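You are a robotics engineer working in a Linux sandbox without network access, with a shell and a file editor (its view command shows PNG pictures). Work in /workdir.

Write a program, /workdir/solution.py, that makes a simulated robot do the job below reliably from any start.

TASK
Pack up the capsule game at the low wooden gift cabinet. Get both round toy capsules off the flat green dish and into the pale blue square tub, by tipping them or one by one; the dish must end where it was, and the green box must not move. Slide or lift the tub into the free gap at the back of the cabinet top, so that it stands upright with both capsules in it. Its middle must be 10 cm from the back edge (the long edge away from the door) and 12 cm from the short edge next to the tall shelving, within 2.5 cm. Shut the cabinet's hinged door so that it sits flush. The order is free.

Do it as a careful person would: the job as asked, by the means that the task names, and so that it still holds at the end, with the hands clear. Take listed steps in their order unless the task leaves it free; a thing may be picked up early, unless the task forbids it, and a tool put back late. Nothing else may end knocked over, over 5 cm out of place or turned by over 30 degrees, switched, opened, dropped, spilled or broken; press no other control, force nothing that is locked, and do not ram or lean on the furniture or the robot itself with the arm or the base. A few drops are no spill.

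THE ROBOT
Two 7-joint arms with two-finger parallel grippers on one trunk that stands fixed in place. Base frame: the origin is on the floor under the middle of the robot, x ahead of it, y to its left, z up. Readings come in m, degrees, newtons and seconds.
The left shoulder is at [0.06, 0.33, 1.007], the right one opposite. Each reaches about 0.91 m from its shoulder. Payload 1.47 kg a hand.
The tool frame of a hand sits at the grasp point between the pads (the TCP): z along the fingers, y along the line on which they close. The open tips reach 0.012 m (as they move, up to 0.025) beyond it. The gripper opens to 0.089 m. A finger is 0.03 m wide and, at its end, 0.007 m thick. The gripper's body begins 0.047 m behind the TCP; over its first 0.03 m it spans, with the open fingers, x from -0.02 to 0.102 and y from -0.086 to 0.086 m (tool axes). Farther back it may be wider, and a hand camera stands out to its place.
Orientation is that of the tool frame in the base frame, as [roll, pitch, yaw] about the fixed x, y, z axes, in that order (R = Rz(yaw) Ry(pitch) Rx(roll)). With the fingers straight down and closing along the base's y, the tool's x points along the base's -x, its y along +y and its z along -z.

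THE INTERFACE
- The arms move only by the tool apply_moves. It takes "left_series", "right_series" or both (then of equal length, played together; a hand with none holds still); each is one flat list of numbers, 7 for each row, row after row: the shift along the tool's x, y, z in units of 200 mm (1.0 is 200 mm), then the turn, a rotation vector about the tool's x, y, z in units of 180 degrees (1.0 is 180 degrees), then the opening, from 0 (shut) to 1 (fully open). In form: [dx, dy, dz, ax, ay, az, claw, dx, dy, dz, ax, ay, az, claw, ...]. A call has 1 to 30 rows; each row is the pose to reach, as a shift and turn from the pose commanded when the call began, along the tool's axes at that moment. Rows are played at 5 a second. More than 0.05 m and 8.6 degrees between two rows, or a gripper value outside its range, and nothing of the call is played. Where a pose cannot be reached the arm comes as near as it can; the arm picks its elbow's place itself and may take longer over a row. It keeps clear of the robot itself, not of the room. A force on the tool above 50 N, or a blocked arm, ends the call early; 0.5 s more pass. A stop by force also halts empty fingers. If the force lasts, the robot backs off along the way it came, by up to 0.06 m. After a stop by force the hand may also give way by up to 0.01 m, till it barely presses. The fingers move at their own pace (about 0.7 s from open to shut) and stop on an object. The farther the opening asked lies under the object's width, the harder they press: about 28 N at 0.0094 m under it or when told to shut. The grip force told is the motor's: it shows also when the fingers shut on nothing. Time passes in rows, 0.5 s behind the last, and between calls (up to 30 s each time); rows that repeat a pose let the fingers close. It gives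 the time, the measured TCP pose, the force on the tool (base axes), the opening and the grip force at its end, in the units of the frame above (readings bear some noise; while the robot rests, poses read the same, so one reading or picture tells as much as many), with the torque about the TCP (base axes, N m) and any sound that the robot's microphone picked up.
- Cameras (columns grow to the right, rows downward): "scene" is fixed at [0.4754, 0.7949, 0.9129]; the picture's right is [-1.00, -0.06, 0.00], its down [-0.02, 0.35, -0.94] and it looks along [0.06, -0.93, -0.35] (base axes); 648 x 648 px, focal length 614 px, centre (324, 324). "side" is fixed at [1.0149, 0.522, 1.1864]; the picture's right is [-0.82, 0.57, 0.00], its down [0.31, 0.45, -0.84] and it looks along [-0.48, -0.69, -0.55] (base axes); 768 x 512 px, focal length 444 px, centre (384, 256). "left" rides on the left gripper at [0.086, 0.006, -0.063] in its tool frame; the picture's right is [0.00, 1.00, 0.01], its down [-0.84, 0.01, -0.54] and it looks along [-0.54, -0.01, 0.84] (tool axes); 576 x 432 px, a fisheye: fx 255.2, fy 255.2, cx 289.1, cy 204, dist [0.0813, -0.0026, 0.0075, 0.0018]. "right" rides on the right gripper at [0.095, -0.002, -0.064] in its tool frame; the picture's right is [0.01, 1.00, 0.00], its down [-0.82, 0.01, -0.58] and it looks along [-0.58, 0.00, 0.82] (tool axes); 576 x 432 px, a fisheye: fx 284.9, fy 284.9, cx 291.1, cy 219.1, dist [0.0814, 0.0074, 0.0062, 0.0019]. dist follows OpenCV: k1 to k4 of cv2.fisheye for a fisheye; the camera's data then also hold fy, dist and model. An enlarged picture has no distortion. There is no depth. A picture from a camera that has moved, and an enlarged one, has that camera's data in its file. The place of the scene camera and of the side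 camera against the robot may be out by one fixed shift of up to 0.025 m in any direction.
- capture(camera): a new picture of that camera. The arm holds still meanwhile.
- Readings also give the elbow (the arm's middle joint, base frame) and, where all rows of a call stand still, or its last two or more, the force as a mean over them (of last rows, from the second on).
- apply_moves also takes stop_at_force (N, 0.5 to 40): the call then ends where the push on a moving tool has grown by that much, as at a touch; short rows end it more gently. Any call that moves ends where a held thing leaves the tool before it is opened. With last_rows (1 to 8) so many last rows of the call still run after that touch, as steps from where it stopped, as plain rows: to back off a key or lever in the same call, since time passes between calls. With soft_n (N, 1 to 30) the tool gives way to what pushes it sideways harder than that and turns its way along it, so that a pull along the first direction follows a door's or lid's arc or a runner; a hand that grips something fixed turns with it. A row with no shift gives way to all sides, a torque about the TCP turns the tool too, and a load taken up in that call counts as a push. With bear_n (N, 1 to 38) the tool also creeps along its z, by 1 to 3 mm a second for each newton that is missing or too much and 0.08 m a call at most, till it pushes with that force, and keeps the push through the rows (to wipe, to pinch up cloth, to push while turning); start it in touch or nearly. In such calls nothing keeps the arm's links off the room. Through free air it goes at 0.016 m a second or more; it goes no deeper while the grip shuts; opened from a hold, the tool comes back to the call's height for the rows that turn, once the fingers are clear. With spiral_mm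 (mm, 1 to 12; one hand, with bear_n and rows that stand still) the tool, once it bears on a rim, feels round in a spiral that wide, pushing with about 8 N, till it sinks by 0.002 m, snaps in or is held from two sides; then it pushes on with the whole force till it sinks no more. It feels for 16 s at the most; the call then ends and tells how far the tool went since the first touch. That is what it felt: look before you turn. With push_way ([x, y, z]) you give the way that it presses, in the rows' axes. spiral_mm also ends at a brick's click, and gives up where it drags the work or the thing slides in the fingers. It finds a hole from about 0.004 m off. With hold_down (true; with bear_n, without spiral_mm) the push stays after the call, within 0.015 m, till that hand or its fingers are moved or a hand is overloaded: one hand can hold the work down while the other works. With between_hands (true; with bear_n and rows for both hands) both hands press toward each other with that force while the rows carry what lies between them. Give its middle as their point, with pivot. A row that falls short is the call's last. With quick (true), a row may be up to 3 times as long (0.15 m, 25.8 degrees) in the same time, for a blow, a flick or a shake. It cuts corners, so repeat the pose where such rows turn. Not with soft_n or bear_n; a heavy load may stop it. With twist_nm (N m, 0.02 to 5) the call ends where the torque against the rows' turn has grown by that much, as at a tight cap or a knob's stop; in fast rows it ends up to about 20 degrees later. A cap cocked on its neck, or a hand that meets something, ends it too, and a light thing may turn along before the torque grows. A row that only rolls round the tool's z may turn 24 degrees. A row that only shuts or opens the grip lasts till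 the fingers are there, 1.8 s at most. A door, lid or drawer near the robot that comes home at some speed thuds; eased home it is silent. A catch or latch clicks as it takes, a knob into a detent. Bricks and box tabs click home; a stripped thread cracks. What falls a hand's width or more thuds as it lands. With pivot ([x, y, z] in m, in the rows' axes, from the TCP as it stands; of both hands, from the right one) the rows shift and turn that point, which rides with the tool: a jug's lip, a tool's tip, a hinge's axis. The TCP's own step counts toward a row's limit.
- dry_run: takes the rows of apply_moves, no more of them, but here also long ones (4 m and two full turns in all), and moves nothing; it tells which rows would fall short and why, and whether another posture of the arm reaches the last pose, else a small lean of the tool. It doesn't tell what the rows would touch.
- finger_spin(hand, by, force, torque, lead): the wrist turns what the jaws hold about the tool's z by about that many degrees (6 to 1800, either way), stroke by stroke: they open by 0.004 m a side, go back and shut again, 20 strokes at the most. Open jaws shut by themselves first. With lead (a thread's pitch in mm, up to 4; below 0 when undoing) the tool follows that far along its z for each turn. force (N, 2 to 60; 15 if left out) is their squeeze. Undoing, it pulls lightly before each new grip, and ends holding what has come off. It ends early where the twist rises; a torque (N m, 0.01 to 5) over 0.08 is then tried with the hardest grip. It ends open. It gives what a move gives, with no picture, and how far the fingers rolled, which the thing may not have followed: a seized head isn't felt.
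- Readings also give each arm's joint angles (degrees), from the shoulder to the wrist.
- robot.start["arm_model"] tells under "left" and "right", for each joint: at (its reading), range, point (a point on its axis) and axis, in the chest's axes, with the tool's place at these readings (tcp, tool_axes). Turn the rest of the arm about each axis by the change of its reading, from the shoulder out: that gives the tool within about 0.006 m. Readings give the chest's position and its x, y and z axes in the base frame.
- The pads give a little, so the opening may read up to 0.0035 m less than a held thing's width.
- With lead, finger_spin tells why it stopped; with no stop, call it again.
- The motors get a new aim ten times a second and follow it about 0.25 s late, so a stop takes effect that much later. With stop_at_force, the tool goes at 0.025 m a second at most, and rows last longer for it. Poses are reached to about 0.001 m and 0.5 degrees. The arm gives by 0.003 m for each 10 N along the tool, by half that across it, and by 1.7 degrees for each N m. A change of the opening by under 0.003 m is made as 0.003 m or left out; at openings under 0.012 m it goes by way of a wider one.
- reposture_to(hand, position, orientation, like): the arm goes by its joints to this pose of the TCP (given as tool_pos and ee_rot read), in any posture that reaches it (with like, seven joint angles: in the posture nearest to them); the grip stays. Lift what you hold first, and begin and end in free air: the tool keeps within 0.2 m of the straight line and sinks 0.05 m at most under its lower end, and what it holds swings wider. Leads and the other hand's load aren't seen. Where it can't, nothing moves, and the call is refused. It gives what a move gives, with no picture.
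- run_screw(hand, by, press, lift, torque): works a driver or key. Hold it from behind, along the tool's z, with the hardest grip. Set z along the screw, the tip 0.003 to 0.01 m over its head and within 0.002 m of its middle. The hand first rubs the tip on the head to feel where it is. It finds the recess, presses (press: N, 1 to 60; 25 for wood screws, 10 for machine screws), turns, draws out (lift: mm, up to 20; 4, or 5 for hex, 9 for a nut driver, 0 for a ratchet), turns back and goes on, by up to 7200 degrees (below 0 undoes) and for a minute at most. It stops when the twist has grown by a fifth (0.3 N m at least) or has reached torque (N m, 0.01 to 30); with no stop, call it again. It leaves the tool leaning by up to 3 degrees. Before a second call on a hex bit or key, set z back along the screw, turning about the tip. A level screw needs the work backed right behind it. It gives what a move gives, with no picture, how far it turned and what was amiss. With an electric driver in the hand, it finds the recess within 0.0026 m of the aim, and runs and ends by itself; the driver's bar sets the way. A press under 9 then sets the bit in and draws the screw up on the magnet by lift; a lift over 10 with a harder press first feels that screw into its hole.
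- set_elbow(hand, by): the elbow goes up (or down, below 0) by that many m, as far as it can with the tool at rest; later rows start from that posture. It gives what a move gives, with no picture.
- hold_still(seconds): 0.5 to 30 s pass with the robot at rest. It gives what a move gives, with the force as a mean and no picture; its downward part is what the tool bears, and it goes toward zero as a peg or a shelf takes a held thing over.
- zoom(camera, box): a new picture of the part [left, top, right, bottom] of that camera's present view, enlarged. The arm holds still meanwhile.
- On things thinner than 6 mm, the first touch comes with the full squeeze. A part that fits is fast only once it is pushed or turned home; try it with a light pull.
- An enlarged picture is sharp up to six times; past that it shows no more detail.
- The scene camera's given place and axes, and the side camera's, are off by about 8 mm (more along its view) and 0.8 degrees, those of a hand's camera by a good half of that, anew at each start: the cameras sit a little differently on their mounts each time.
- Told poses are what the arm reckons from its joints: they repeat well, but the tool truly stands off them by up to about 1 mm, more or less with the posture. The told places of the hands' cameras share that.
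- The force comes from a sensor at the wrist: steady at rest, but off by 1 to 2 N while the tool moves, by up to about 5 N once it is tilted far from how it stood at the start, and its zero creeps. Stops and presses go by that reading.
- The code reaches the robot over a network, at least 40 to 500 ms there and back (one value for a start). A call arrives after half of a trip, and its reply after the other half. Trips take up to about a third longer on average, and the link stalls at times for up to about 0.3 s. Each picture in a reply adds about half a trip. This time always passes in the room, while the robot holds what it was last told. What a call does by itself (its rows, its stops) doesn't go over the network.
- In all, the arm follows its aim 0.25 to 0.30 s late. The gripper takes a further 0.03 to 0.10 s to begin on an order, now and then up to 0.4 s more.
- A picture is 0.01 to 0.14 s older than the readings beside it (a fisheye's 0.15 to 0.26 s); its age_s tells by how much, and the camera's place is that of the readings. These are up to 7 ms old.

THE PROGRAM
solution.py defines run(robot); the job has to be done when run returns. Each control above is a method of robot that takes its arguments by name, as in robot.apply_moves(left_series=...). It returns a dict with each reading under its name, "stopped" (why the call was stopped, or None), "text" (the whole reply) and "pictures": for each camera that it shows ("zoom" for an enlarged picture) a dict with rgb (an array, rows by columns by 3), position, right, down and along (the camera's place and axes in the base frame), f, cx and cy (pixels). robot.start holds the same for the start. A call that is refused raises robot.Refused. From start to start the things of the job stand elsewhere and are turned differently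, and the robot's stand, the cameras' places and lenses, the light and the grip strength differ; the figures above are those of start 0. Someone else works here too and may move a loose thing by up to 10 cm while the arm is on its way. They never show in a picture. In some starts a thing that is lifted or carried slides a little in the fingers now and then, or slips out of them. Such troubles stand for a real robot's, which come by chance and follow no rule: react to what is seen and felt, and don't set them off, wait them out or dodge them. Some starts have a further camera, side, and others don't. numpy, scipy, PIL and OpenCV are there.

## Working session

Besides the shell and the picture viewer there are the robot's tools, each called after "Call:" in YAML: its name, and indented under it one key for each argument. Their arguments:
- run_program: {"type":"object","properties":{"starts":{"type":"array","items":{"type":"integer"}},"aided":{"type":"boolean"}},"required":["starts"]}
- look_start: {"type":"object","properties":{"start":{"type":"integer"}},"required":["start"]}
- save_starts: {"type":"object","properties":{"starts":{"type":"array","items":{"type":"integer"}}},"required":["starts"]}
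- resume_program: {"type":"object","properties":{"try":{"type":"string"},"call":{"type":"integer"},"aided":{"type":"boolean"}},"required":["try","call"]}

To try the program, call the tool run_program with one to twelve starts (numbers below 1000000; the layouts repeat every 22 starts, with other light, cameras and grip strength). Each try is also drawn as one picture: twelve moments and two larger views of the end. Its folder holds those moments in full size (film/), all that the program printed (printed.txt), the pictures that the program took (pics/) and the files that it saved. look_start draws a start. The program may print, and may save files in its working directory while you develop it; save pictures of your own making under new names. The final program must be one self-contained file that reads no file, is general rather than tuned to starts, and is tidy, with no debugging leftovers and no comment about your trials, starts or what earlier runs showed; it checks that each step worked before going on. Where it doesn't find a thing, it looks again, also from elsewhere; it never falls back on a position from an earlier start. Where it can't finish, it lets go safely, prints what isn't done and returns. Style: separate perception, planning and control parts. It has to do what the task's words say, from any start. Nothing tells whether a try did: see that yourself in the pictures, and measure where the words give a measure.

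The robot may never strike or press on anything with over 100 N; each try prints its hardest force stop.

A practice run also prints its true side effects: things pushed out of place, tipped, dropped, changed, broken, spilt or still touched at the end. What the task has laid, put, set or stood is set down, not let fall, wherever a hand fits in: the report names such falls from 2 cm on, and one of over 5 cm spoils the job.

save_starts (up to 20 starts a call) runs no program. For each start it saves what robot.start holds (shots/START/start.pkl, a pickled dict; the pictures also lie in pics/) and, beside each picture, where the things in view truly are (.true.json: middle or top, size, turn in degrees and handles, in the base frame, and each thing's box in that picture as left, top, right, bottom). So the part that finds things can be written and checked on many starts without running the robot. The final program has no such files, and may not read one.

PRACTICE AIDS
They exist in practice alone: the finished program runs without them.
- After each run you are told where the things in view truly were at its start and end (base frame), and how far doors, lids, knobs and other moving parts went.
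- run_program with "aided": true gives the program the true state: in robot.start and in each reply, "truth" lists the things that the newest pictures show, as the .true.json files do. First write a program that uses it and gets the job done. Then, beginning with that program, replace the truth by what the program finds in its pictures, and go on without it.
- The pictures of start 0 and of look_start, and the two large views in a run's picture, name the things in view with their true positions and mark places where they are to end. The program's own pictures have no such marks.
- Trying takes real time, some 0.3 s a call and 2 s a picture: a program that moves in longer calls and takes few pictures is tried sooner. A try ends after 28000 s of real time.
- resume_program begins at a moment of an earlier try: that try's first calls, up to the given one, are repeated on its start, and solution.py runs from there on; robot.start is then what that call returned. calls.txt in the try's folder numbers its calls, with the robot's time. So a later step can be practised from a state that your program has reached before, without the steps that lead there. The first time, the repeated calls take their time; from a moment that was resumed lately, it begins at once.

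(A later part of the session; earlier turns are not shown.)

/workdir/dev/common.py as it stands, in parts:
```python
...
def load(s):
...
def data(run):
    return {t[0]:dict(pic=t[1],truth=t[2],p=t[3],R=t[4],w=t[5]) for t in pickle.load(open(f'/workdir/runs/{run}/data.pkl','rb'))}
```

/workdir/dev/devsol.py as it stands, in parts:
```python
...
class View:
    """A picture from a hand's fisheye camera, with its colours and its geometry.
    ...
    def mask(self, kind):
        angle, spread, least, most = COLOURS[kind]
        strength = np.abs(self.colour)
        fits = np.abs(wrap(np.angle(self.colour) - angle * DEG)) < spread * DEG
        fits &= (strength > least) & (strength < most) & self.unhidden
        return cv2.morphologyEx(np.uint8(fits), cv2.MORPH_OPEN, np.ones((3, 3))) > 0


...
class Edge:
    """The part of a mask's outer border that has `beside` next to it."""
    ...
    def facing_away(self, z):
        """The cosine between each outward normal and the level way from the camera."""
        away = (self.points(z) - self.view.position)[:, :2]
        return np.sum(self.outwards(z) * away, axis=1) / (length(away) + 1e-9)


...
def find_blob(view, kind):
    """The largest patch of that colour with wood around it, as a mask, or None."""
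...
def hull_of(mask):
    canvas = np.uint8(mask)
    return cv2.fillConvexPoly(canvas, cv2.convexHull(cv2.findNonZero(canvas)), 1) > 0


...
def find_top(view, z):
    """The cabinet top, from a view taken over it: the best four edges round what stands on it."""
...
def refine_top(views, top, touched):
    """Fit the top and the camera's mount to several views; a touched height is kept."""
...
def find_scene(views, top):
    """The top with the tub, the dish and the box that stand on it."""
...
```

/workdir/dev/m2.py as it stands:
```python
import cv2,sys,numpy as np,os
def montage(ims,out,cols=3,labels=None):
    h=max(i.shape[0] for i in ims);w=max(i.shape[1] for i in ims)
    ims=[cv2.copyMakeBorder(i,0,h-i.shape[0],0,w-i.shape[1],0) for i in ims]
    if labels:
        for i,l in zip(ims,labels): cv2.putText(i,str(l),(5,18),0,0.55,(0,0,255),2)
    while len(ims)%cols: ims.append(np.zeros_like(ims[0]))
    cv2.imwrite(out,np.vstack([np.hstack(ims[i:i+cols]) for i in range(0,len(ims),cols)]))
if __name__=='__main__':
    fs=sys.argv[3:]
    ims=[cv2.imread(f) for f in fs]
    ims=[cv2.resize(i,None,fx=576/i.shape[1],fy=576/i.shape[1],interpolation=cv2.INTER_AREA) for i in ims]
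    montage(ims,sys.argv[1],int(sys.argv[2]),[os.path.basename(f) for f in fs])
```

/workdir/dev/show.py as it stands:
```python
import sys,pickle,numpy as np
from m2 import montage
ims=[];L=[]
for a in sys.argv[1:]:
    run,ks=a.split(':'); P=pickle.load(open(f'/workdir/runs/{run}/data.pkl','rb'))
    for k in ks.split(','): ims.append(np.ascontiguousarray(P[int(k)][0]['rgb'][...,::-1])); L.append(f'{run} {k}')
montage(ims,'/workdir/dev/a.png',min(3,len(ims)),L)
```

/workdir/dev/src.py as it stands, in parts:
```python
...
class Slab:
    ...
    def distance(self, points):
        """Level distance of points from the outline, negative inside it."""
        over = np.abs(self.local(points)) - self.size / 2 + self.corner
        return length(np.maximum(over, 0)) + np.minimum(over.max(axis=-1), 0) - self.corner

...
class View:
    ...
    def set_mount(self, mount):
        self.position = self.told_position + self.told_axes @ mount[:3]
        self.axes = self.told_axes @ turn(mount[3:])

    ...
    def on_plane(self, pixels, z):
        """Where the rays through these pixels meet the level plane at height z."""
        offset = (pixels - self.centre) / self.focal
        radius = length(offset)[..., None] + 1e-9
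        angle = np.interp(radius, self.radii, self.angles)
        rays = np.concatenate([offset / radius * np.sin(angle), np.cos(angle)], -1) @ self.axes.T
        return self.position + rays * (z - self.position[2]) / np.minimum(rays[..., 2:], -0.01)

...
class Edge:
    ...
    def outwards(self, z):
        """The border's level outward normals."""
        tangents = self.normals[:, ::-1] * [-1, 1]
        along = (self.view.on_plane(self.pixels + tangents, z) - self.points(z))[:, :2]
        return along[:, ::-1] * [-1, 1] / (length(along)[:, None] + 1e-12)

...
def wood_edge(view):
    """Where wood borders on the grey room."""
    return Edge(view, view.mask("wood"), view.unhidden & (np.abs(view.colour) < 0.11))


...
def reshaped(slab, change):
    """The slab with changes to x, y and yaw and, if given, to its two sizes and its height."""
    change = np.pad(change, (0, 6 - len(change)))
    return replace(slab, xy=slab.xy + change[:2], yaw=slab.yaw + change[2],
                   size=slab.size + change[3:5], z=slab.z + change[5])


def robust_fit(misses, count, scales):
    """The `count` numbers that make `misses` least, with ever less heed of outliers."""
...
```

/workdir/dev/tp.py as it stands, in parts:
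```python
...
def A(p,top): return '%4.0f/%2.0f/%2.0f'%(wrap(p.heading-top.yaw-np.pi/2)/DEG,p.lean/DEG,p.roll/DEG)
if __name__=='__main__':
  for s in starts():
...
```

View /workdir/dev/a.png

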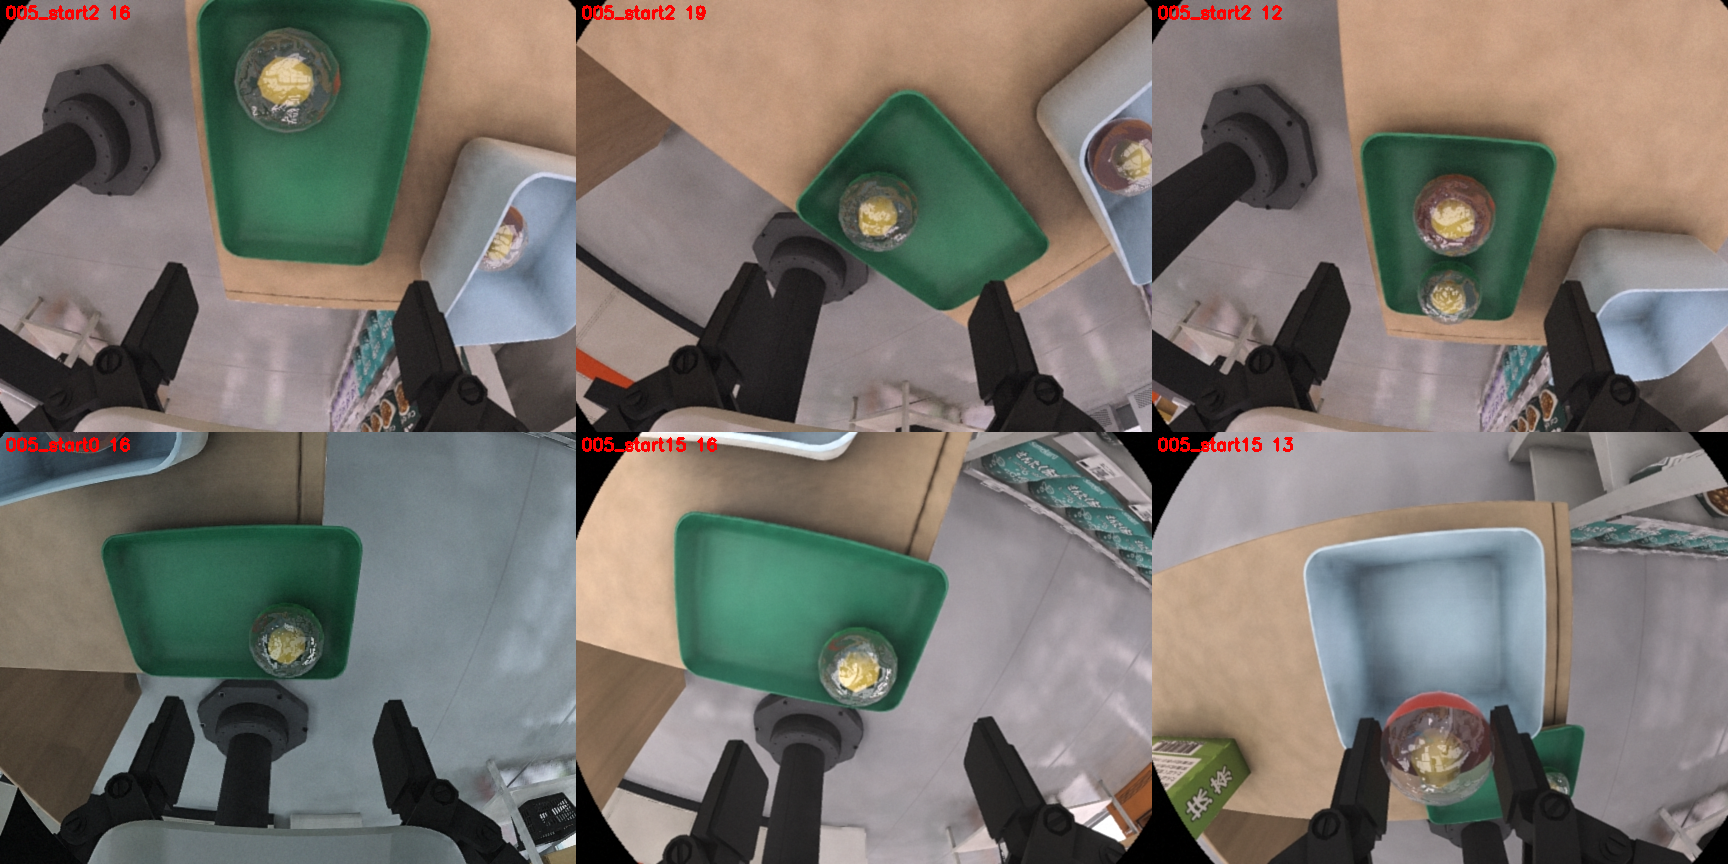

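Call:
run_program:
  starts: [100,101,102,103,104,105,106,107,108,109,110,111]
  aided: true

```text
start 100: the program ran to its end; ended at 220 s after 97 calls; force stops 0; side effects: none; picture: runs/006_start100/film.png
truly, at the start (base frame, m): toy capsule middle [0.604, -0.427, 0.652], turned 140.0 degrees; ice tub middle [0.764, -0.267, 0.66], turned 140.0 degrees; toy capsule middle [0.649, -0.373, 0.652], turned 140.0 degrees; gift cabinet top top [0.832, -0.294, 0.625], turned -130.0 degrees; gift cabinet door middle [0.652, 0.237, 0.32], turned to 89.8 degrees (shut 0.0, open 105.0); takings dish middle [0.626, -0.4, 0.635], turned -130.0 degrees
truly, at the end (base frame, m): toy capsule middle [0.787, -0.493, 0.652], turned 52.0 degrees; ice tub middle [0.763, -0.472, 0.66], turned 140.0 degrees; toy capsule middle [0.745, -0.456, 0.652], turned 50.0 degrees; gift cabinet top top [0.832, -0.294, 0.625], turned -130.0 degrees; gift cabinet door middle [0.701, -0.186, 0.32], turned to -0.0 degrees (shut 0.0, open 105.0); takings dish middle [0.626, -0.4, 0.635], turned -130.0 degrees
truly, parts that move: gift cabinet door turns from 0 (shut) to 105 (open) degrees: 89.8 at the start, -0 to 89.8 on the way, -0 at the end
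Done.

start 101: the program ran to its end; ended at 256 s after 108 calls; force stops 0; side effects: none; picture: runs/006_start101/film.png
truly, at the start (base frame, m): toy capsule middle [0.499, -0.657, 0.648], turned 131.0 degrees; ice tub middle [0.661, -0.531, 0.655], turned -151.0 degrees; toy capsule middle [0.552, -0.611, 0.648], turned 131.0 degrees; gift cabinet top top [0.754, -0.556, 0.62], turned -139.0 degrees; gift cabinet door middle [0.703, 0.03, 0.315], turned to 100.0 degrees (shut 0.0, open 105.0); takings dish middle [0.525, -0.634, 0.63], turned -139.0 degrees
truly, at the end (base frame, m): toy capsule middle [0.679, -0.75, 0.648], turned 117.0 degrees; ice tub middle [0.658, -0.725, 0.655], turned -139.0 degrees; toy capsule middle [0.641, -0.708, 0.648], turned 40.0 degrees; gift cabinet top top [0.754, -0.556, 0.62], turned -139.0 degrees; gift cabinet door middle [0.641, -0.428, 0.315], turned to -0.0 degrees (shut 0.0, open 105.0)
truly, parts that move: gift cabinet door turns from 0 (shut) to 105 (open) degrees: 100 at the start, -0 to 100 on the way, -0 at the end
Setback: the tub is no longer where it was.
Done.

start 102: the program ran to its end; ended at 260 s after 109 calls; force stops 0; side effects: none; picture: runs/006_start102/film.png
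truly, at the start (base frame, m): toy capsule middle [0.627, -0.418, 0.649], turned 80.0 degrees; ice tub middle [0.789, -0.251, 0.657], turned 136.0 degrees; toy capsule middle [0.668, -0.349, 0.649], turned 136.0 degrees; gift cabinet top top [0.811, -0.329, 0.622], turned -134.0 degrees; gift cabinet door middle [0.703, 0.248, 0.317], turned to 100.0 degrees (shut 0.0, open 105.0); takings dish middle [0.644, -0.375, 0.632], turned -134.0 degrees
truly, at the end (base frame, m): toy capsule middle [0.755, -0.521, 0.649], turned 51.0 degrees; ice tub middle [0.733, -0.503, 0.657], turned 137.0 degrees; toy capsule middle [0.714, -0.484, 0.649], turned 47.0 degrees; gift cabinet top top [0.811, -0.329, 0.622], turned -134.0 degrees; gift cabinet door middle [0.687, -0.213, 0.317], turned to -0.0 degrees (shut 0.0, open 105.0); takings dish middle [0.644, -0.375, 0.632], turned -134.0 degrees
truly, parts that move: gift cabinet door turns from 0 (shut) to 105 (open) degrees: 100 at the start, -0 to 100 on the way, -0 at the end
Setback: the fingers missed the tub's wall.
Done.

start 103: the program ran to its end; ended at 215 s after 95 calls; force stops 0; side effects: none; picture: runs/006_start103/film.png
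truly, at the start (base frame, m): toy capsule middle [0.617, -0.505, 0.646], turned -101.0 degrees; ice tub middle [0.798, -0.334, 0.654], turned 135.0 degrees; toy capsule middle [0.686, -0.461, 0.646], turned 162.0 degrees; gift cabinet top top [0.866, -0.356, 0.619], turned -128.0 degrees; gift cabinet door middle [0.668, 0.168, 0.314], turned to 89.7 degrees (shut 0.0, open 105.0)
truly, at the end (base frame, m): toy capsule middle [0.821, -0.551, 0.647], turned -120.0 degrees; ice tub middle [0.802, -0.535, 0.654], turned 142.0 degrees; toy capsule middle [0.785, -0.522, 0.646], turned 130.0 degrees; gift cabinet top top [0.866, -0.356, 0.619], turned -128.0 degrees; gift cabinet door middle [0.731, -0.252, 0.314], turned to -0.0 degrees (shut 0.0, open 105.0); takings dish middle [0.654, -0.481, 0.629], turned -128.0 degrees
truly, parts that move: gift cabinet door turns from 0 (shut) to 105 (open) degrees: 89.7 at the start, -0 to 89.7 on the way, -0 at the end
Done.

start 104: the program ran to its end; ended at 252 s after 96 calls; force stops 0; side effects: none; picture: runs/006_start104/film.png
truly, at the start (base frame, m): toy capsule middle [0.637, -0.372, 0.642], turned 43.0 degrees; ice tub middle [0.815, -0.217, 0.65], turned 140.0 degrees; toy capsule middle [0.705, -0.315, 0.642], turned 146.0 degrees; gift cabinet top top [0.841, -0.295, 0.615], turned -130.0 degrees; gift cabinet door middle [0.679, 0.256, 0.31], turned to 94.7 degrees (shut 0.0, open 105.0); takings dish middle [0.678, -0.35, 0.625], turned -130.0 degrees
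truly, at the end (base frame, m): toy capsule middle [0.756, -0.457, 0.642], turned 3.0 degrees; ice tub middle [0.773, -0.471, 0.65], turned 140.0 degrees; toy capsule middle [0.797, -0.491, 0.642], turned 61.0 degrees; gift cabinet top top [0.841, -0.295, 0.615], turned -130.0 degrees; gift cabinet door middle [0.71, -0.186, 0.31], turned to -0.0 degrees (shut 0.0, open 105.0); takings dish middle [0.678, -0.35, 0.625], turned -130.0 degrees
truly, parts that move: gift cabinet door turns from 0 (shut) to 105 (open) degrees: 94.7 at the start, -0 to 94.7 on the way, -0 at the end
Done.

start 105: the program ran to its end; ended at 251 s after 109 calls; force stops 0; side effects: none; picture: runs/006_start105/film.png
truly, at the start (base frame, m): toy capsule middle [0.608, -0.447, 0.638], turned 138.0 degrees; ice tub middle [0.765, -0.325, 0.646], turned -40.0 degrees; toy capsule middle [0.655, -0.395, 0.638], turned 138.0 degrees; gift cabinet top top [0.801, -0.367, 0.611], turned -132.0 degrees; gift cabinet door middle [0.642, 0.17, 0.306], turned to 89.6 degrees (shut 0.0, open 105.0)
truly, at the end (base frame, m): toy capsule middle [0.708, -0.525, 0.638], turned 48.0 degrees; ice tub middle [0.727, -0.543, 0.646], turned -42.0 degrees; toy capsule middle [0.749, -0.562, 0.638], turned 48.0 degrees; gift cabinet top top [0.801, -0.367, 0.611], turned -132.0 degrees; gift cabinet door middle [0.675, -0.254, 0.306], turned to -0.0 degrees (shut 0.0, open 105.0); takings dish middle [0.631, -0.421, 0.621], turned -132.0 degrees
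truly, parts that move: gift cabinet door turns from 0 (shut) to 105 (open) degrees: 89.6 at the start, -0 to 89.6 on the way, -0 at the end
Setback: the fingers missed the tub's wall.
Done.

start 106: the program ran to its end; ended at 215 s after 96 calls; force stops 0; side effects: none; picture: runs/006_start106/film.png
truly, at the start (base frame, m): toy capsule middle [0.477, -0.632, 0.651], turned 133.0 degrees; ice tub middle [0.628, -0.478, 0.659], turned 56.0 degrees; toy capsule middle [0.528, -0.584, 0.651], turned 133.0 degrees; gift cabinet top top [0.735, -0.513, 0.624], turned -137.0 degrees; gift cabinet door middle [0.66, 0.07, 0.319], turned to 100.0 degrees (shut 0.0, open 105.0); takings dish middle [0.502, -0.608, 0.634], turned -137.0 degrees
truly, at the end (base frame, m): toy capsule middle [0.627, -0.661, 0.651], turned 44.0 degrees; ice tub middle [0.646, -0.68, 0.659], turned 44.0 degrees; toy capsule middle [0.66, -0.703, 0.651], turned 42.0 degrees; gift cabinet top top [0.735, -0.513, 0.624], turned -137.0 degrees; gift cabinet door middle [0.617, -0.39, 0.319], turned to -0.0 degrees (shut 0.0, open 105.0); matcha wafers box middle [0.796, -0.373, 0.684], turned -136.0 degrees
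truly, parts that move: gift cabinet door turns from 0 (shut) to 105 (open) degrees: 100 at the start, -0 to 100 on the way, -0 at the end
Done.

start 107: the program ran to its end; ended at 262 s after 109 calls; force stops 0; side effects: none; picture: runs/006_start107/film.png
truly, at the start (base frame, m): toy capsule middle [0.463, -0.589, 0.656], turned 6.0 degrees; ice tub middle [0.638, -0.425, 0.664], turned 50.0 degrees; toy capsule middle [0.535, -0.548, 0.656], turned 133.0 degrees; gift cabinet top top [0.737, -0.481, 0.629], turned -137.0 degrees; gift cabinet door middle [0.614, 0.062, 0.324], turned to 88.5 degrees (shut 0.0, open 105.0)
truly, at the end (base frame, m): toy capsule middle [0.665, -0.669, 0.656], turned -3.0 degrees; ice tub middle [0.648, -0.651, 0.664], turned 44.0 degrees; toy capsule middle [0.63, -0.634, 0.656], turned 43.0 degrees; gift cabinet top top [0.737, -0.481, 0.629], turned -137.0 degrees; gift cabinet door middle [0.619, -0.358, 0.324], turned to -0.0 degrees (shut 0.0, open 105.0); matcha wafers box middle [0.802, -0.336, 0.689], turned -136.0 degrees; takings dish middle [0.509, -0.572, 0.639], turned -137.0 degrees
truly, parts that move: gift cabinet door turns from 0 (shut) to 105 (open) degrees: 88.5 at the start, -0 to 88.5 on the way, -0 at the end
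Setback: the fingers met something on their way to the tub's wall.
Done.

start 108: the program ran to its end; ended at 214 s after 95 calls; force stops 0; side effects: none; picture: runs/006_start108/film.png
truly, at the start (base frame, m): toy capsule middle [0.593, -0.476, 0.654], turned 135.0 degrees; ice tub middle [0.767, -0.332, 0.662], turned 135.0 degrees; toy capsule middle [0.668, -0.434, 0.654], turned -19.0 degrees; gift cabinet top top [0.788, -0.41, 0.627], turned -135.0 degrees; gift cabinet door middle [0.688, 0.163, 0.322], turned to 97.7 degrees (shut 0.0, open 105.0); takings dish middle [0.618, -0.452, 0.637], turned -135.0 degrees
truly, at the end (base frame, m): toy capsule middle [0.687, -0.564, 0.654], turned 45.0 degrees; ice tub middle [0.703, -0.58, 0.662], turned 135.0 degrees; toy capsule middle [0.722, -0.599, 0.654], turned -60.0 degrees; gift cabinet top top [0.788, -0.41, 0.627], turned -135.0 degrees; gift cabinet door middle [0.667, -0.29, 0.322], turned to -0.0 degrees (shut 0.0, open 105.0); takings dish middle [0.618, -0.452, 0.637], turned -135.0 degrees
truly, parts that move: gift cabinet door turns from 0 (shut) to 105 (open) degrees: 97.7 at the start, -0 to 97.7 on the way, -0 at the end
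Done.

start 109: the program ran to its end; ended at 216 s after 97 calls; force stops 0; side effects: none; picture: runs/006_start109/film.png
truly, at the start (base frame, m): toy capsule middle [0.537, -0.571, 0.656], turned 135.0 degrees; ice tub middle [0.71, -0.426, 0.664], turned 135.0 degrees; toy capsule middle [0.587, -0.522, 0.656], turned 135.0 degrees; gift cabinet top top [0.788, -0.447, 0.629], turned -135.0 degrees; gift cabinet door middle [0.705, 0.141, 0.324], turned to 102.5 degrees (shut 0.0, open 105.0)
truly, at the end (base frame, m): toy capsule middle [0.688, -0.598, 0.656], turned 45.0 degrees; ice tub middle [0.705, -0.616, 0.664], turned 135.0 degrees; toy capsule middle [0.725, -0.636, 0.656], turned 45.0 degrees; gift cabinet top top [0.788, -0.447, 0.629], turned -135.0 degrees; gift cabinet door middle [0.667, -0.328, 0.324], turned to -0.0 degrees (shut 0.0, open 105.0); takings dish middle [0.562, -0.546, 0.639], turned -135.0 degrees
truly, parts that move: gift cabinet door turns from 0 (shut) to 105 (open) degrees: 102.5 at the start, -0 to 102.5 on the way, -0 at the end
Done.

start 110: the program ran to its end; ended at 242 s after 97 calls; force stops 0; side effects: none; picture: runs/006_start110/film.png
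truly, at the start (base frame, m): toy capsule middle [0.397, -0.741, 0.65], turned -112.0 degrees; ice tub middle [0.57, -0.63, 0.657], turned -50.0 degrees; toy capsule middle [0.462, -0.708, 0.65], turned 128.0 degrees; gift cabinet top top [0.68, -0.651, 0.622], turned -142.0 degrees; gift cabinet door middle [0.627, -0.081, 0.318], turned to 93.9 degrees (shut 0.0, open 105.0); takings dish middle [0.435, -0.73, 0.632], turned -142.0 degrees
truly, at the end (base frame, m): toy capsule middle [0.595, -0.832, 0.65], turned -119.0 degrees; ice tub middle [0.579, -0.807, 0.657], turned -52.0 degrees; toy capsule middle [0.564, -0.787, 0.65], turned 38.0 degrees; gift cabinet top top [0.68, -0.651, 0.622], turned -142.0 degrees; gift cabinet door middle [0.573, -0.518, 0.318], turned to -0.0 degrees (shut 0.0, open 105.0); matcha wafers box middle [0.747, -0.521, 0.682], turned -141.0 degrees
truly, parts that move: gift cabinet door turns from 0 (shut) to 105 (open) degrees: 93.9 at the start, -0 to 93.9 on the way, -0 at the end
Done.

start 111: the program ran to its end; ended at 211 s after 97 calls; force stops 0; side effects: none; picture: runs/006_start111/film.png
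truly, at the start (base frame, m): toy capsule middle [0.642, -0.541, 0.645], turned 160.0 degrees; ice tub middle [0.806, -0.392, 0.652], turned 133.0 degrees; toy capsule middle [0.677, -0.473, 0.645], turned 136.0 degrees; gift cabinet top top [0.821, -0.454, 0.618], turned -134.0 degrees; gift cabinet door middle [0.688, 0.099, 0.313], turned to 92.5 degrees (shut 0.0, open 105.0); takings dish middle [0.653, -0.499, 0.627], turned -134.0 degrees
truly, at the end (base frame, m): toy capsule middle [0.753, -0.642, 0.644], turned 131.0 degrees; ice tub middle [0.742, -0.624, 0.652], turned 136.0 degrees; toy capsule middle [0.725, -0.606, 0.645], turned 47.0 degrees; gift cabinet top top [0.821, -0.454, 0.618], turned -134.0 degrees; gift cabinet door middle [0.698, -0.337, 0.313], turned to -0.0 degrees (shut 0.0, open 105.0); takings dish middle [0.653, -0.499, 0.627], turned -134.0 degrees
truly, parts that move: gift cabinet door turns from 0 (shut) to 105 (open) degrees: 92.5 at the start, -0 to 92.5 on the way, -0 at the end
Done.
```

```bash
cd /workdir/dev && cat > an.py <<'E'
import sys,glob,re,pickle,numpy as np
np.set_printoptions(precision=1,suppress=True,linewidth=200)
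def nums(x): return np.array([float(v) for v in re.findall(r'-?\d+\.?\d*(?:e-?\d+)?',x)])
for d in sorted(glob.glob(f'/workdir/runs/{sys.argv[1]}_start*'),key=lambda d:int(d.split('start')[-1])):
    L=open(d+'/log.txt').read().split('\n')
    E=lambda k:np.array([nums(l.split('ERR')[1]) for l in L if l.startswith('SEE '+k) and 'ERR' in l])
    o=[d.split('start')[-1]]
    if len(E('top')):
        t=E('top'); o+=['z',t[:,5],'top %.1f'%np.hypot(*t[-1,:2]),'tub %.1f'%np.median(np.hypot(*E('tub')[:,:2].T)),'max %.1f'%np.hypot(*E('tub')[:,:2].T).max(),E('tub')[0,3:],'box %.0f'%np.abs(E('box')).max(),'dish %.0f'%np.abs(E('dish')).max(),'cap %.1f'%np.hypot(*E('cap')[:,:2].T).max()]
    o+=['short',np.array([nums(l)[0]*1e3 for l in L if l.startswith('short')]),'door',[int(nums(l)[1]) for l in L if l.startswith('door')],'sh',(nums([l for l in L if l.startswith('share')][-1])*100).round(),'none',sum('NONE' in l for l in L)]
    print(*o)
E
python3 an.py 006; python3 - <<'E'
import pickle,numpy as np
for s in (101,102,105,107):
    P=pickle.load(open(f'/workdir/runs/006_start{s}/data.pkl','rb')); last=None; o=[]
    top=[t for p,T in P for t in T if t['name']=='gift cabinet top'][0]; a=np.radians(top['yaw']); A=np.array([[np.cos(a),np.sin(a)],[-np.sin(a),np.cos(a)]])
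    for i,(p,T) in enumerate(P):
        for t in T:
            if t['name']=='ice tub':
                c=A@(np.array(t['centre'][:2])-top['top'][:2])
                if last is None or np.hypot(*(c-last))>0.003: o.append(f"{i}:{c.round(3)} yaw {t['yaw']} d{np.hypot(t['centre'][0]-.06,t['centre'][1]+.33):.2f}"); last=c
    print(s,*o)
E
grep -B4 -A3 SETBACK ../runs/006_start107/log.txt | sed -E 's/ +/ /g' | cut -c1-200; for s in 101 102 105 107; do grep -E "w 0.04 .*stop_at_force.: 4|w 0.0(39|40)[0-9] .*stop_at_force.: 4" ../runs/006_start$s/log.txt | sed -E 's/ +/ /g' | cut -c1-150; done
```

```text
100 z [  0.  -12.3  -1.5] top 0.5 tub 1.3 max 4.3 [-1.  -1.7 -1.3] box 1 dish 3 cap 6.6 short [0.7 0.4] door [181, 183, 305, 330] sh [ 7. 23.] none 0
101 z [ -4.  -32.9  -0.9] top 3.4 tub 2.3 max 3.8 [-1.3 -0.8  3. ] box 3 dish 3 cap 12.5 short [ 0.4 -0.6] door [169, 94, 311, 318] sh [ 5. 20.] none 0
102 z [-6.  -6.5 -0.6] top 1.2 tub 1.8 max 2.0 [-1.7 -2.1 -0.1] box 9 dish 2 cap 6.9 short [0.4 0.5] door [178, 189, 326, 382] sh [ 4. 19.] none 0
103 z [  3.  -23.1  -1.5] top 3.0 tub 2.0 max 2.7 [-1.2 -1.7 -1.5] box 3 dish 3 cap 5.5 short [ 0.3 -0.5] door [160, 185, 311, 362] sh [ 7. 21.] none 0
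104 z [-14.  -10.5  -0.8] top 0.7 tub 0.6 max 1.8 [-1.8 -2.1 -0.8] box 1 dish 2 cap 4.9 short [0.1 0.2] door [185, 124, 307, 314] sh [ 6. 15.] none 0
105 z [-7.  -4.4 -0.1] top 0.9 tub 0.7 max 2.2 [-0.9 -1.4  0.4] box 1 dish 1 cap 6.4 short [0.6 0.6] door [196, 129, 315, 356] sh [ 6. 17.] none 1
106 z [-17.  -12.    0.5] top 2.7 tub 2.4 max 4.7 [-1.2 -1.2  1.1] box 2 dish 3 cap 5.8 short [-0.3 -0.7] door [148, 114, 324, 377] sh [ 1. 13.] none 1
107 z [-13.  -13.7  -0.5] top 2.3 tub 1.9 max 3.5 [-0.3 -0.9  3.6] box 2 dish 4 cap 10.6 short [0.7 0.8] door [209, 106, 303, 346] sh [ 4. 21.] none 0
108 z [-5.  -5.1 -1. ] top 0.8 tub 0.9 max 5.0 [-3.6 -3.7 -1.6] box 1 dish 2 cap 4.8 short [0.8 1.3] door [165, 145, 323, 336] sh [ 4. 22.] none 0
109 z [-7.  -9.2 -0.8] top 0.2 tub 0.5 max 4.2 [-1.  -1.6  0.2] box 1 dish 1 cap 7.6 short [-0.2  0.8] door [167, 128, 317, 365] sh [ 4. 23.] none 0
110 z [-18.   -4.9  -0.6] top 1.3 tub 1.5 max 2.9 [-1.6 -2.2 -0.1] box 1 dish 1 cap 5.1 short [-0.6 -0.3] door [207, 131, 322, 361] sh [ 1. 21.] none 0
111 z [ -5.  -11.   -1.8] top 0.5 tub 0.7 max 2.1 [-2.5 -2.6 -0.1] box 1 dish 2 cap 5.1 short [ 0.5 -1. ] door [203, 103, 326, 380] sh [ 5. 20.] none 0
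101 0:[ 0.054 -0.08 ] yaw -151.0 d0.63 8:[ 0.049 -0.029] yaw -151.0 d0.68 14:[0.183 0.065] yaw -139.0 d0.72
102 0:[-0.041 -0.07 ] yaw 136.0 d0.73 9:[-0.038  0.018] yaw 135.0 d0.79 14:[0.179 0.065] yaw 137.0 d0.69
105 0:[-0.007 -0.055] yaw -40.0 d0.71 9:[-0.01   0.022] yaw -40.0 d0.77 14:[0.181 0.062] yaw -42.0 d0.70
107 0:[ 0.034 -0.108] yaw 50.0 d0.59 9:[ 0.029 -0.032] yaw 49.0 d0.65 13:[ 0.025 -0.034] yaw 50.0 d0.65 14:[0.181 0.064] yaw 44.0 d0.67
 56.5 r 11 [ 0.601 -0.474 0.759] [-39. -0. 7.] miss [-0. -0.1 -0.1] F [ 0.3 -0.3 0. ] w 0.04 0.1 q [ 6. 36. -25. 108. 33. 41. -0.] 
PIC 8 88.5 cpu 4
SEE tub [ 0.64 -0.428] 140.7 [0.13 0.129] 0.7026 ERR [ 1.6 -3. 0.7 -0.3 -0.9 3.6]
 60.3 r 15 [ 0.601 -0.474 0.72 ] [-39. -0. 7.] miss [ 0.2 -0.6 20.7] F [ 0.2 -0.7 1. ] w 0.04 0.0 q [ 4. 40. -22. 107. 36. 37. -3.] {'stop_at_force': 4} stopped in row 12 (right hand): the force on th
SETBACK the fingers met something on their way to the tub's wall
 61.7 r 1 [ 0.601 -0.474 0.72 ] [-39. -0. 7.] miss [-0.3 0.3 -0.1] F [ 0.2 -0.2 0. ] w 0.05 0.1 q [ 4. 40. -22. 107. 35. 37. -3.] 
 63.5 r 4 [ 0.598 -0.477 0.75 ] [-39. -0. 7.] miss [-0.5 0. -0.3] F [-0.1 -0.2 0.2] w 0.05 0.0 q [ 5. 36. -24. 108. 33. 39. -2.] 
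 64.7 r 2 [ 0.598 -0.477 0.81 ] [-39. -0. 7.] miss [ 0. 0.2 -0.3] F [ 0.3 -0.1 -0.1] w 0.05 0.1 q [ 7. 30. -27. 108. 28. 46. 2.] 
 81.8 r 16 [ 0.643 -0.598 0.69 ] [-61. 6. 7.] miss [-0.2 -0.4 -0.4] F [-0.1 -0.1 0. ] w 0.04 0.0 q [-18. 52. -8. 92. 17. 29. 24.] {'stop_at_force': 4}
 63.6 r 16 [ 0.747 -0.208 0.689] [46. 18. -7.] miss [ 0.7 -0. 0.2] F [-0.1 0.1 -0.3] w 0.0396 0.1 q [ 2. 58. 9. 84. -3. 20. -39.] {'stop_at_force': 4}
 91.5 r 16 [ 0.807 -0.27 0.688] [45. 12. -7.] miss [-0.2 -0.1 -0.8] F [0.1 0. 0.1] w 0.0396 0.1 q [ 0. 72. 8. 53. -6. 41. -40.] {'stop_at_force': 4} 
 58.4 r 16 [ 0.719 -0.286 0.679] [50. 12. -7.] miss [-0.1 -0. 0.2] F [ 0.2 -0.4 0. ] w 0.04 0.0 q [ -1. 54. 5. 90. 1. 22. -50.] {'stop_at_force': 4} 
 84.7 r 16 [ 0.777 -0.335 0.678] [50. -0. -7.] miss [ 0.2 -0.1 -0.2] F [0.4 0. 0.2] w 0.0403 0.1 q [ 1. 71. 0. 54. -7. 50. -45.] {'stop_at_force': 4} 
 60.3 r 15 [ 0.601 -0.474 0.72 ] [-39. -0. 7.] miss [ 0.2 -0.6 20.7] F [ 0.2 -0.7 1. ] w 0.04 0.0 q [ 4. 40. -22. 107. 36. 37. -3.] {'stop_at_force': 
 84.2 r 16 [ 0.656 -0.524 0.7 ] [-40. -0. 7.] miss [0.5 0.2 0.5] F [ 0.2 -0.2 0.1] w 0.0396 0.0 q [-10. 52. -12. 88. 25. 41. 4.] {'stop_at_force': 4} 
```

```bash
cd /workdir/dev && for s in 101 107; do grep -E "^(PIC|SEE cap|mount)" ../runs/006_start$s/log.txt | sed -E 's/ +/ /g; s/SEE cap \[[^]]*\]//; s/ERR//; s/PIC ([0-9]+).*/P\1/' | tr '\n' ' ' | sed -E 's/(P[0-9]+ )+(P[0-9]+)/\2/g'; echo; done; grep -B1 NONE ../runs/006_start10[56]/log.txt | cut -c1-80; python3 show.py 006_start105:9,13 006_start106:9 006_start107:13 006_start101:13,15
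```

```text
P5 mount [ -1.255 0.018 -1.523 -18.706 10.61 -4.355] P7  0.0245 0.93  [-3.3 -4.7 -1.9]  0.0229 0.85  [ -7.4 -10.1 -1.9]  0.0249 0.94  [ 0.1 -1.9 -1.9]  0.0248 0.84  [-1.5 -2.8 -1.9] P11  0.0246 0.87  [-5.1 -5.1 -1.9]  0.023 0.84  [-9.8 -7.6 -1.9]  0.0248 0.95  [-0.2 -2.2 -1.9]  0.0248 0.84  [-0.9 -2.6 -1.9] P15  0.0251 0.94  [-3.9 0.3 -1.9]  0.0249 0.87  [-6.4 -0.1 -1.9]  0.0243 0.95  [-0.4 -1.9 -1.9]  0.0248 0.84  [-1. -3.8 -1.9] P16  0.0249 0.93  [ 1.1 0.3 -1.9]  0.025 0.76  [-0.9 -2.2 -1.9] P19  0.0243 0.89  [-6.7 0.3 -1.9]  0.0244 0.89  [-0.6 -1.5 -1.9]  0.0247 0.86  [-1.1 -2.8 -1.9]  0.0213 0.62  [ 6.8 -5.8 -1.9] P20  0.0252 0.85  [-0.2 -1.7 -1.9] P23  0.0244 0.89  [-0.6 -2.3 -1.9]  0.025 0.82  [-0.2 -2.6 -1.9]  0.0244 0.7  [ 2.7 -3.5 -1.9]  0.0208 0.6  [ 7.3 -5.1 -1.9] P28  0.0245 0.9  [-0.4 -1.2 -1.9]  0.025 0.82  [ 0.2 -1.4 -1.9]  0.0243 0.7  [ 3. -3.2 -1.9]  0.0207 0.6  [ 5.8 -6.5 -1.9] P29 
P5 mount [-1.268 -1.641 -8.655 -7.441 8.061 -8.632] P7  0.0246 0.93  [-1.2 -5.9 -0.5]  0.0241 0.67  [-1.2 -7.8 -0.5]  0.0243 0.95  [ 0.2 -2.1 -0.5]  0.024 0.83  [-1.2 -3. -0.5] P11  0.0246 0.93  [-2.3 -5.3 -0.5]  0.0231 0.65  [-6.9 -8.1 -0.5]  0.0243 0.96  [ 0.7 -0.8 -0.5]  0.0246 0.83  [-0.9 -3.2 -0.5] P15  0.0244 0.94  [-3.6 -1.2 -0.5]  0.0251 0.77  [-9.3 -1.5 -0.5]  0.0243 0.96  [ 0.2 -2.2 -0.5]  0.0246 0.83  [-0.6 -3.8 -0.5] P16  0.0248 0.92  [-0.8 -2.2 -0.5]  0.0251 0.64  [-2.9 -5.5 -0.5] P19  0.0242 0.92  [-1.3 -0.7 -0.5]  0.025 0.74  [-8.4 -1.7 -0.5]  0.0239 0.84  [-1.3 -3.2 -0.5]  0.0217 0.68  [ 6. -5.8 -0.5] P20  0.0248 0.76  [-0.5 -2.4 -0.5] P23  0.0249 0.9  [-0.7 -2. -0.5]  0.0246 0.87  [ 1.4 -2.9 -0.5]  0.0239 0.71  [ 5.6 -5.1 -0.5]  0.0211 0.68  [ 4.4 -6.2 -0.5] P28  0.0248 0.9  [-0.5 -1.3 -0.5]  0.0245 0.86  [ 1.1 -3.8 -0.5]  0.0233 0.69  [ 4.8 -5.4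 -0.5]  0.021 0.67  [ 1.6 -6.3 -0.5] P29 
../runs/006_start105/log.txt-PIC 13 89.6 cpu 5
../runs/006_start105/log.txt:SEE tub NONE
--
../runs/006_start106/log.txt-PIC 9 100.0 cpu 4
../runs/006_start106/log.txt:SEE tub NONE
```

View /workdir/dev/a.png

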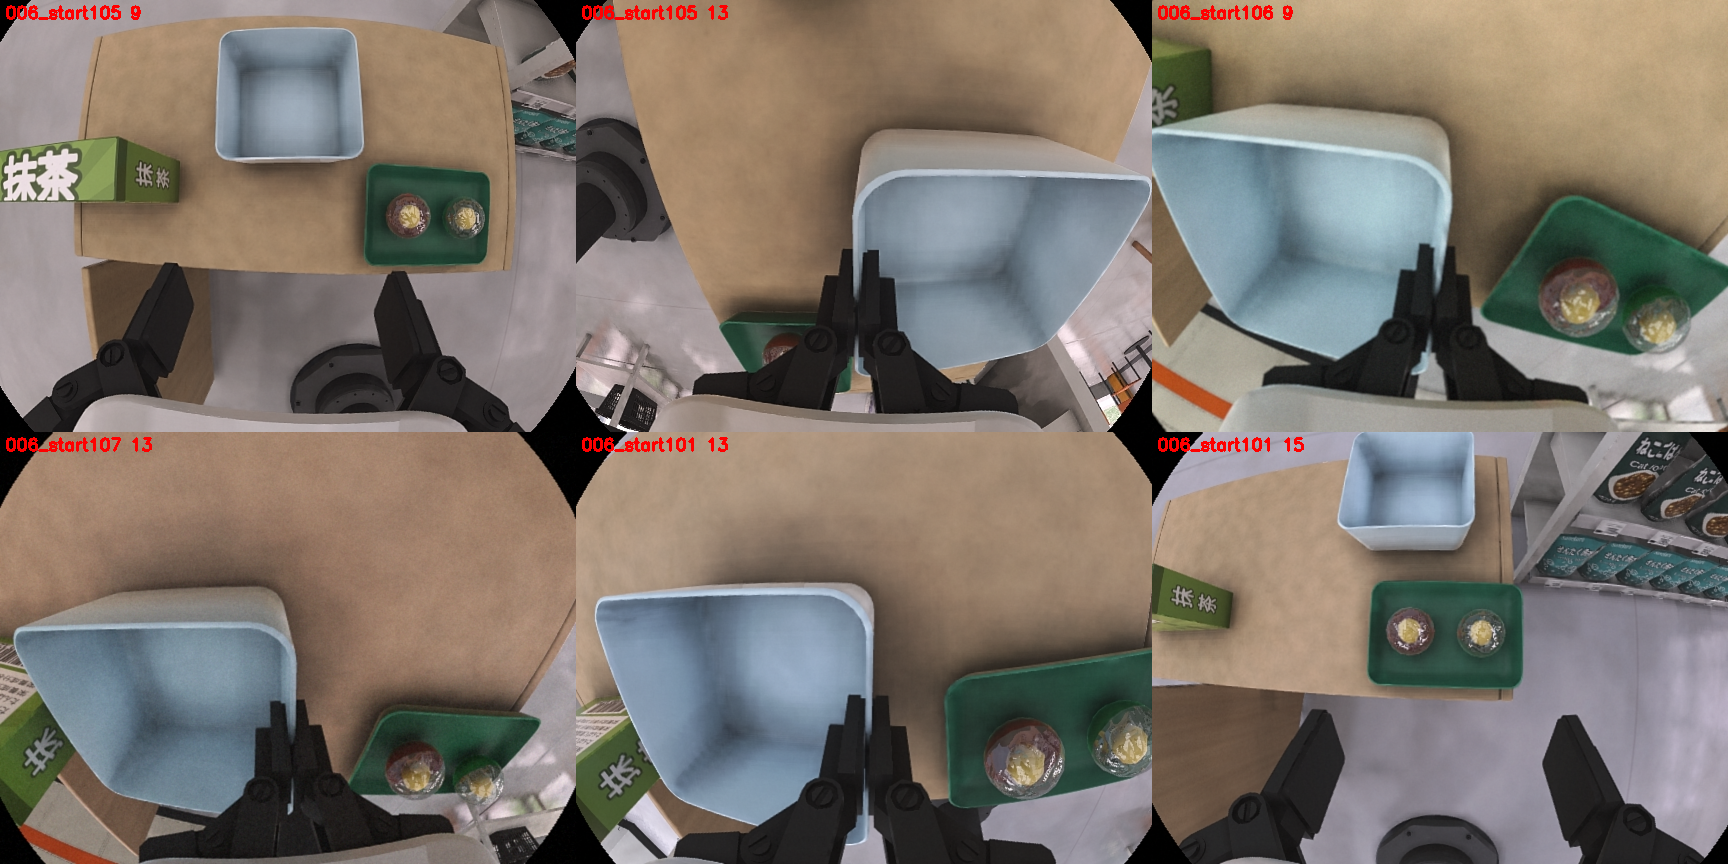

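```bash
cd /workdir/dev && cat > rp.py <<'E'
import pickle,sys,glob,os
from devsol import *
import devsol as S
def replay(run):
    P=pickle.load(open(f'/workdir/runs/{run}/data.pkl','rb'))
    z=[float(l.split(']')[2].split()[0]) for l in open(f'/workdir/runs/{run}/log.txt') if l.startswith('SEE top')]
    V=[View(P[0][0])]; g=V[0].grey; V+=[View(p,g) for p,_ in P[1:6]]
    top=find_top(V[2],z[0]); top,_=refine_top(V,top,True); top,m=refine_top(V,replace(top,z=z[-1]),True)
    return P,g,m,find_scene(V,top),V
E
python3 - <<'E'
from rp import *
from m2 import montage
ims=[]
for run,k in (('006_start105',13),('006_start106',9)):
    P,g,m,sc,V=replay(run); v=View(P[k][0],g,m)
    t=[t for t in P[k][1] if t['name']=='ice tub'][0]; kn=replace(sc.tub,xy=np.array(t['centre'][:2]))
    blob=find_blob(v,'tub'); im=np.ascontiguousarray(P[k][0]['rgb'][...,::-1]); im[v.mask('tub')]//=2; im[v.mask('wood'),0]=255
    print(blob is None)
    if blob is not None:
        e=Edge(v,blob,v.unhidden&~hull_of(blob))
        for p,a in zip(e.pixels,e.facing_away(kn.z)): cv2.circle(im,tuple(int(x) for x in p),1,(0,255,0) if a>0.15 else (0,0,255),-1)
    ims.append(im)
montage(ims,'a.png',2)
E
```

```text
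True
False
```

View /workdir/dev/a.png

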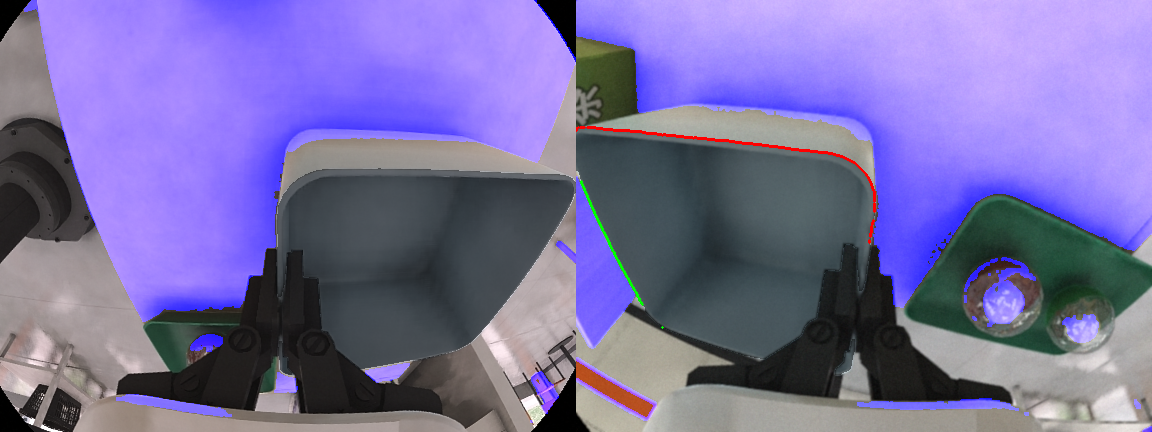

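```bash
cd /workdir/dev && cat > t5.py <<'E'
from rp import *
from multiprocessing import Pool
np.set_printoptions(precision=1,suppress=True,linewidth=220)
def refine2(views, top, touched, nx):
    edges = [wood_edge(view) for view in views]
    f0=views[0].focal0; c0=views[0].centre0; r0=views[0].radii0
    mount = np.zeros(6+nx)
    W = np.r_[np.repeat([0.3, 0.2], 3),[0.1]*nx]
    def setm(v,m):
        m=np.pad(m,(0,10-len(m))); v.set_mount(m[:6]); v.focal=f0*(1+m[6]); v.centre=c0+m[7:9]*f0; v.radii=r0*(1+m[9]*v.angles**2)
    for v in views: setm(v,mount)
    for reach in (0.015, 0.005):
        chosen = []
        for edge in edges:
            points = edge.points(top.z)[:, :2]
            off = top.distance(points)
            gain = top.distance(points + 0.001 * edge.outwards(top.z)) - off
            chosen.append(edge.pixels[(np.abs(off) < reach) & (gain > 0.0009)])
        def misses(change):
            trial, parts = reshaped(top, change[6+nx:]), [(mount + change[:6+nx]) * W] * 4
            for view, pixels in zip(views, chosen):
                setm(view,mount + change[:6+nx])
                parts.append(trial.distance(view.on_plane(pixels, trial.z)))
            return np.concatenate(parts)
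        change = robust_fit(misses, (11 if touched else 12)+nx, [reach / 3])
        r=np.median(np.abs(misses(change)))
        top, mount = reshaped(top, change[6+nx:]), mount + change[:6+nx]
    return top, mount, r
def one(run):
    P=pickle.load(open(f'/workdir/runs/{run}/data.pkl','rb'))
    z=[float(l.split(']')[2].split()[0]) for l in open(f'/workdir/runs/{run}/log.txt') if l.startswith('SEE top')]
    V=[View(P[0][0])]; g=V[0].grey; V+=[View(p,g) for p,_ in P[1:6]]
    for v in V: v.focal0=v.focal; v.centre0=v.centre; v.radii0=v.radii
    t=[t for t in P[2][1] if t['name']=='gift cabinet top'][0]['top']
    top0=find_top(V[2],z[0]); o=[run[9:]]
    for nx in (0,1,4):
        top,m,r=refine2(V,top0,False,nx)
        o.append('%s r%.2f'%(np.r_[top.xy-t[:2],top.z-t[2]]*1e3,r*1e3)+(' %s'%(m[[2,6]]*1e3 if nx==1 else m*1e3) if nx else ''))
    return ' | '.join(o)
if __name__=='__main__':
    with Pool(2) as p: print('\n'.join(p.map(one,[f'006_start{s}' for s in range(100,112)])))
E
OMP_NUM_THREADS=1 python3 t5.py | sed -E 's/ +/ /g'
```

```text
100 | [ 0. -0.9 -12.3] r0.60 | [ 0.1 -0.7 -7.6] r0.58 [7.3 6.9] | [ 0.2 -0.8 -8. ] r0.58 [ 1.9 1.4 7.6 9.4 -5.5 1.2 6.1 -1.8 -1.8 0.9]
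101 | [ -1.9 -1.6 -32.9] r0.56 | [ -1.9 -1.9 -31.5] r0.57 [28.7 5.5] | [ -1.6 -2.8 -35.7] r0.58 [ 0.7 2. 32.9 -8.3 3.4 -3. -2.5 -4.7 -8.1 7.7]
102 | [ 0.8 0.7 -6.5] r0.50 | [ 0.8 0.7 -5. ] r0.50 [-1.4 5.8] | [ 0.9 0.6 -1.2] r0.52 [ 1.9 -2.8 -6.3 1.3 -0.9 1.7 4.2 -3.3 3.4 3.7]
103 | [ -2.1 -2.4 -23.1] r0.55 | [ -2. -2.4 -22.1] r0.55 [26.1 1.7] | [ -1.9 -2.6 -21.8] r0.55 [ 5.2 -2.1 25.3 7. -3.1 4.8 -0.8 -7.2 -3.2 3.3]
104 | [ -0.5 -0.2 -10.5] r0.55 | [ -0.5 -0.2 -10.3] r0.55 [1.2 0.9] | [-0.4 -0.4 -9.9] r0.56 [ 3.2 4.8 -0. 4.2 -10.3 -8.5 1.5 -7.3 1.3 0.5]
105 | [ 0.5 -1. -4.4] r0.51 | [ 0.6 -1. -3.5] r0.51 [0.8 3.2] | [ 0.7 -1.3 -3.6] r0.51 [ 1.2 0.4 0.3 16.4 -7.2 -3.7 1.5 -4. -2.5 2.7]
106 | [ -2.4 0.5 -12. ] r0.61 | [ -2.3 -0.2 -15.7] r0.60 [-1.3 8.8] | [ -1.8 -1.2 -18.7] r0.64 [ 1.3 -4.1 -0.6 10.4 14.7 -4.6 2.6 -0.4 -14.8 13.3]
107 | [ -0.8 -2.8 -13.7] r0.68 | [ -0.8 -2.9 -14.7] r0.68 [4.8 1.8] | [ -0.6 -2.6 -13.1] r0.62 [ 0.3 -3.4 5.4 0.6 9.6 -8.3 -9.1 5.8 -12.4 7.3]
108 | [-0.2 0.4 -5.1] r0.52 | [-0.2 0.4 -5. ] r0.51 [0.2 2.4] | [-0.1 0. -3.7] r0.52 [-2.4 -1.1 -2.4 0.8 -8.8 -2.8 0.6 -6.6 0. 3.6]
109 | [-0.1 -0.1 -9.2] r0.48 | [ -0.1 -0.4 -10.6] r0.48 [0.5 4.4] | [ -0.1 -0.3 -10.1] r0.48 [ 4.4 -3.9 0.1 -0.4 1. -1.7 3.6 2.5 -0.4 0.6]
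110 | [-0.2 1. -4.9] r0.51 | [-0.3 0. -8.6] r0.49 [-5.1 6.7] | [-0.2 -0.1 -9.1] r0.50 [ 0.1 -3.6 -4.8 0.6 5. 10.7 6.9 -2.8 0.3 0.3]
111 | [ -0.1 -0.1 -11. ] r0.50 | [-0.2 0.1 -7.9] r0.50 [2.6 4.9] | [ 0. -0.2 -8.3] r0.51 [ 4.5 -2.3 2.7 6.5 3.8 -3.3 1.8 -0.6 -2.6 3.5]
```

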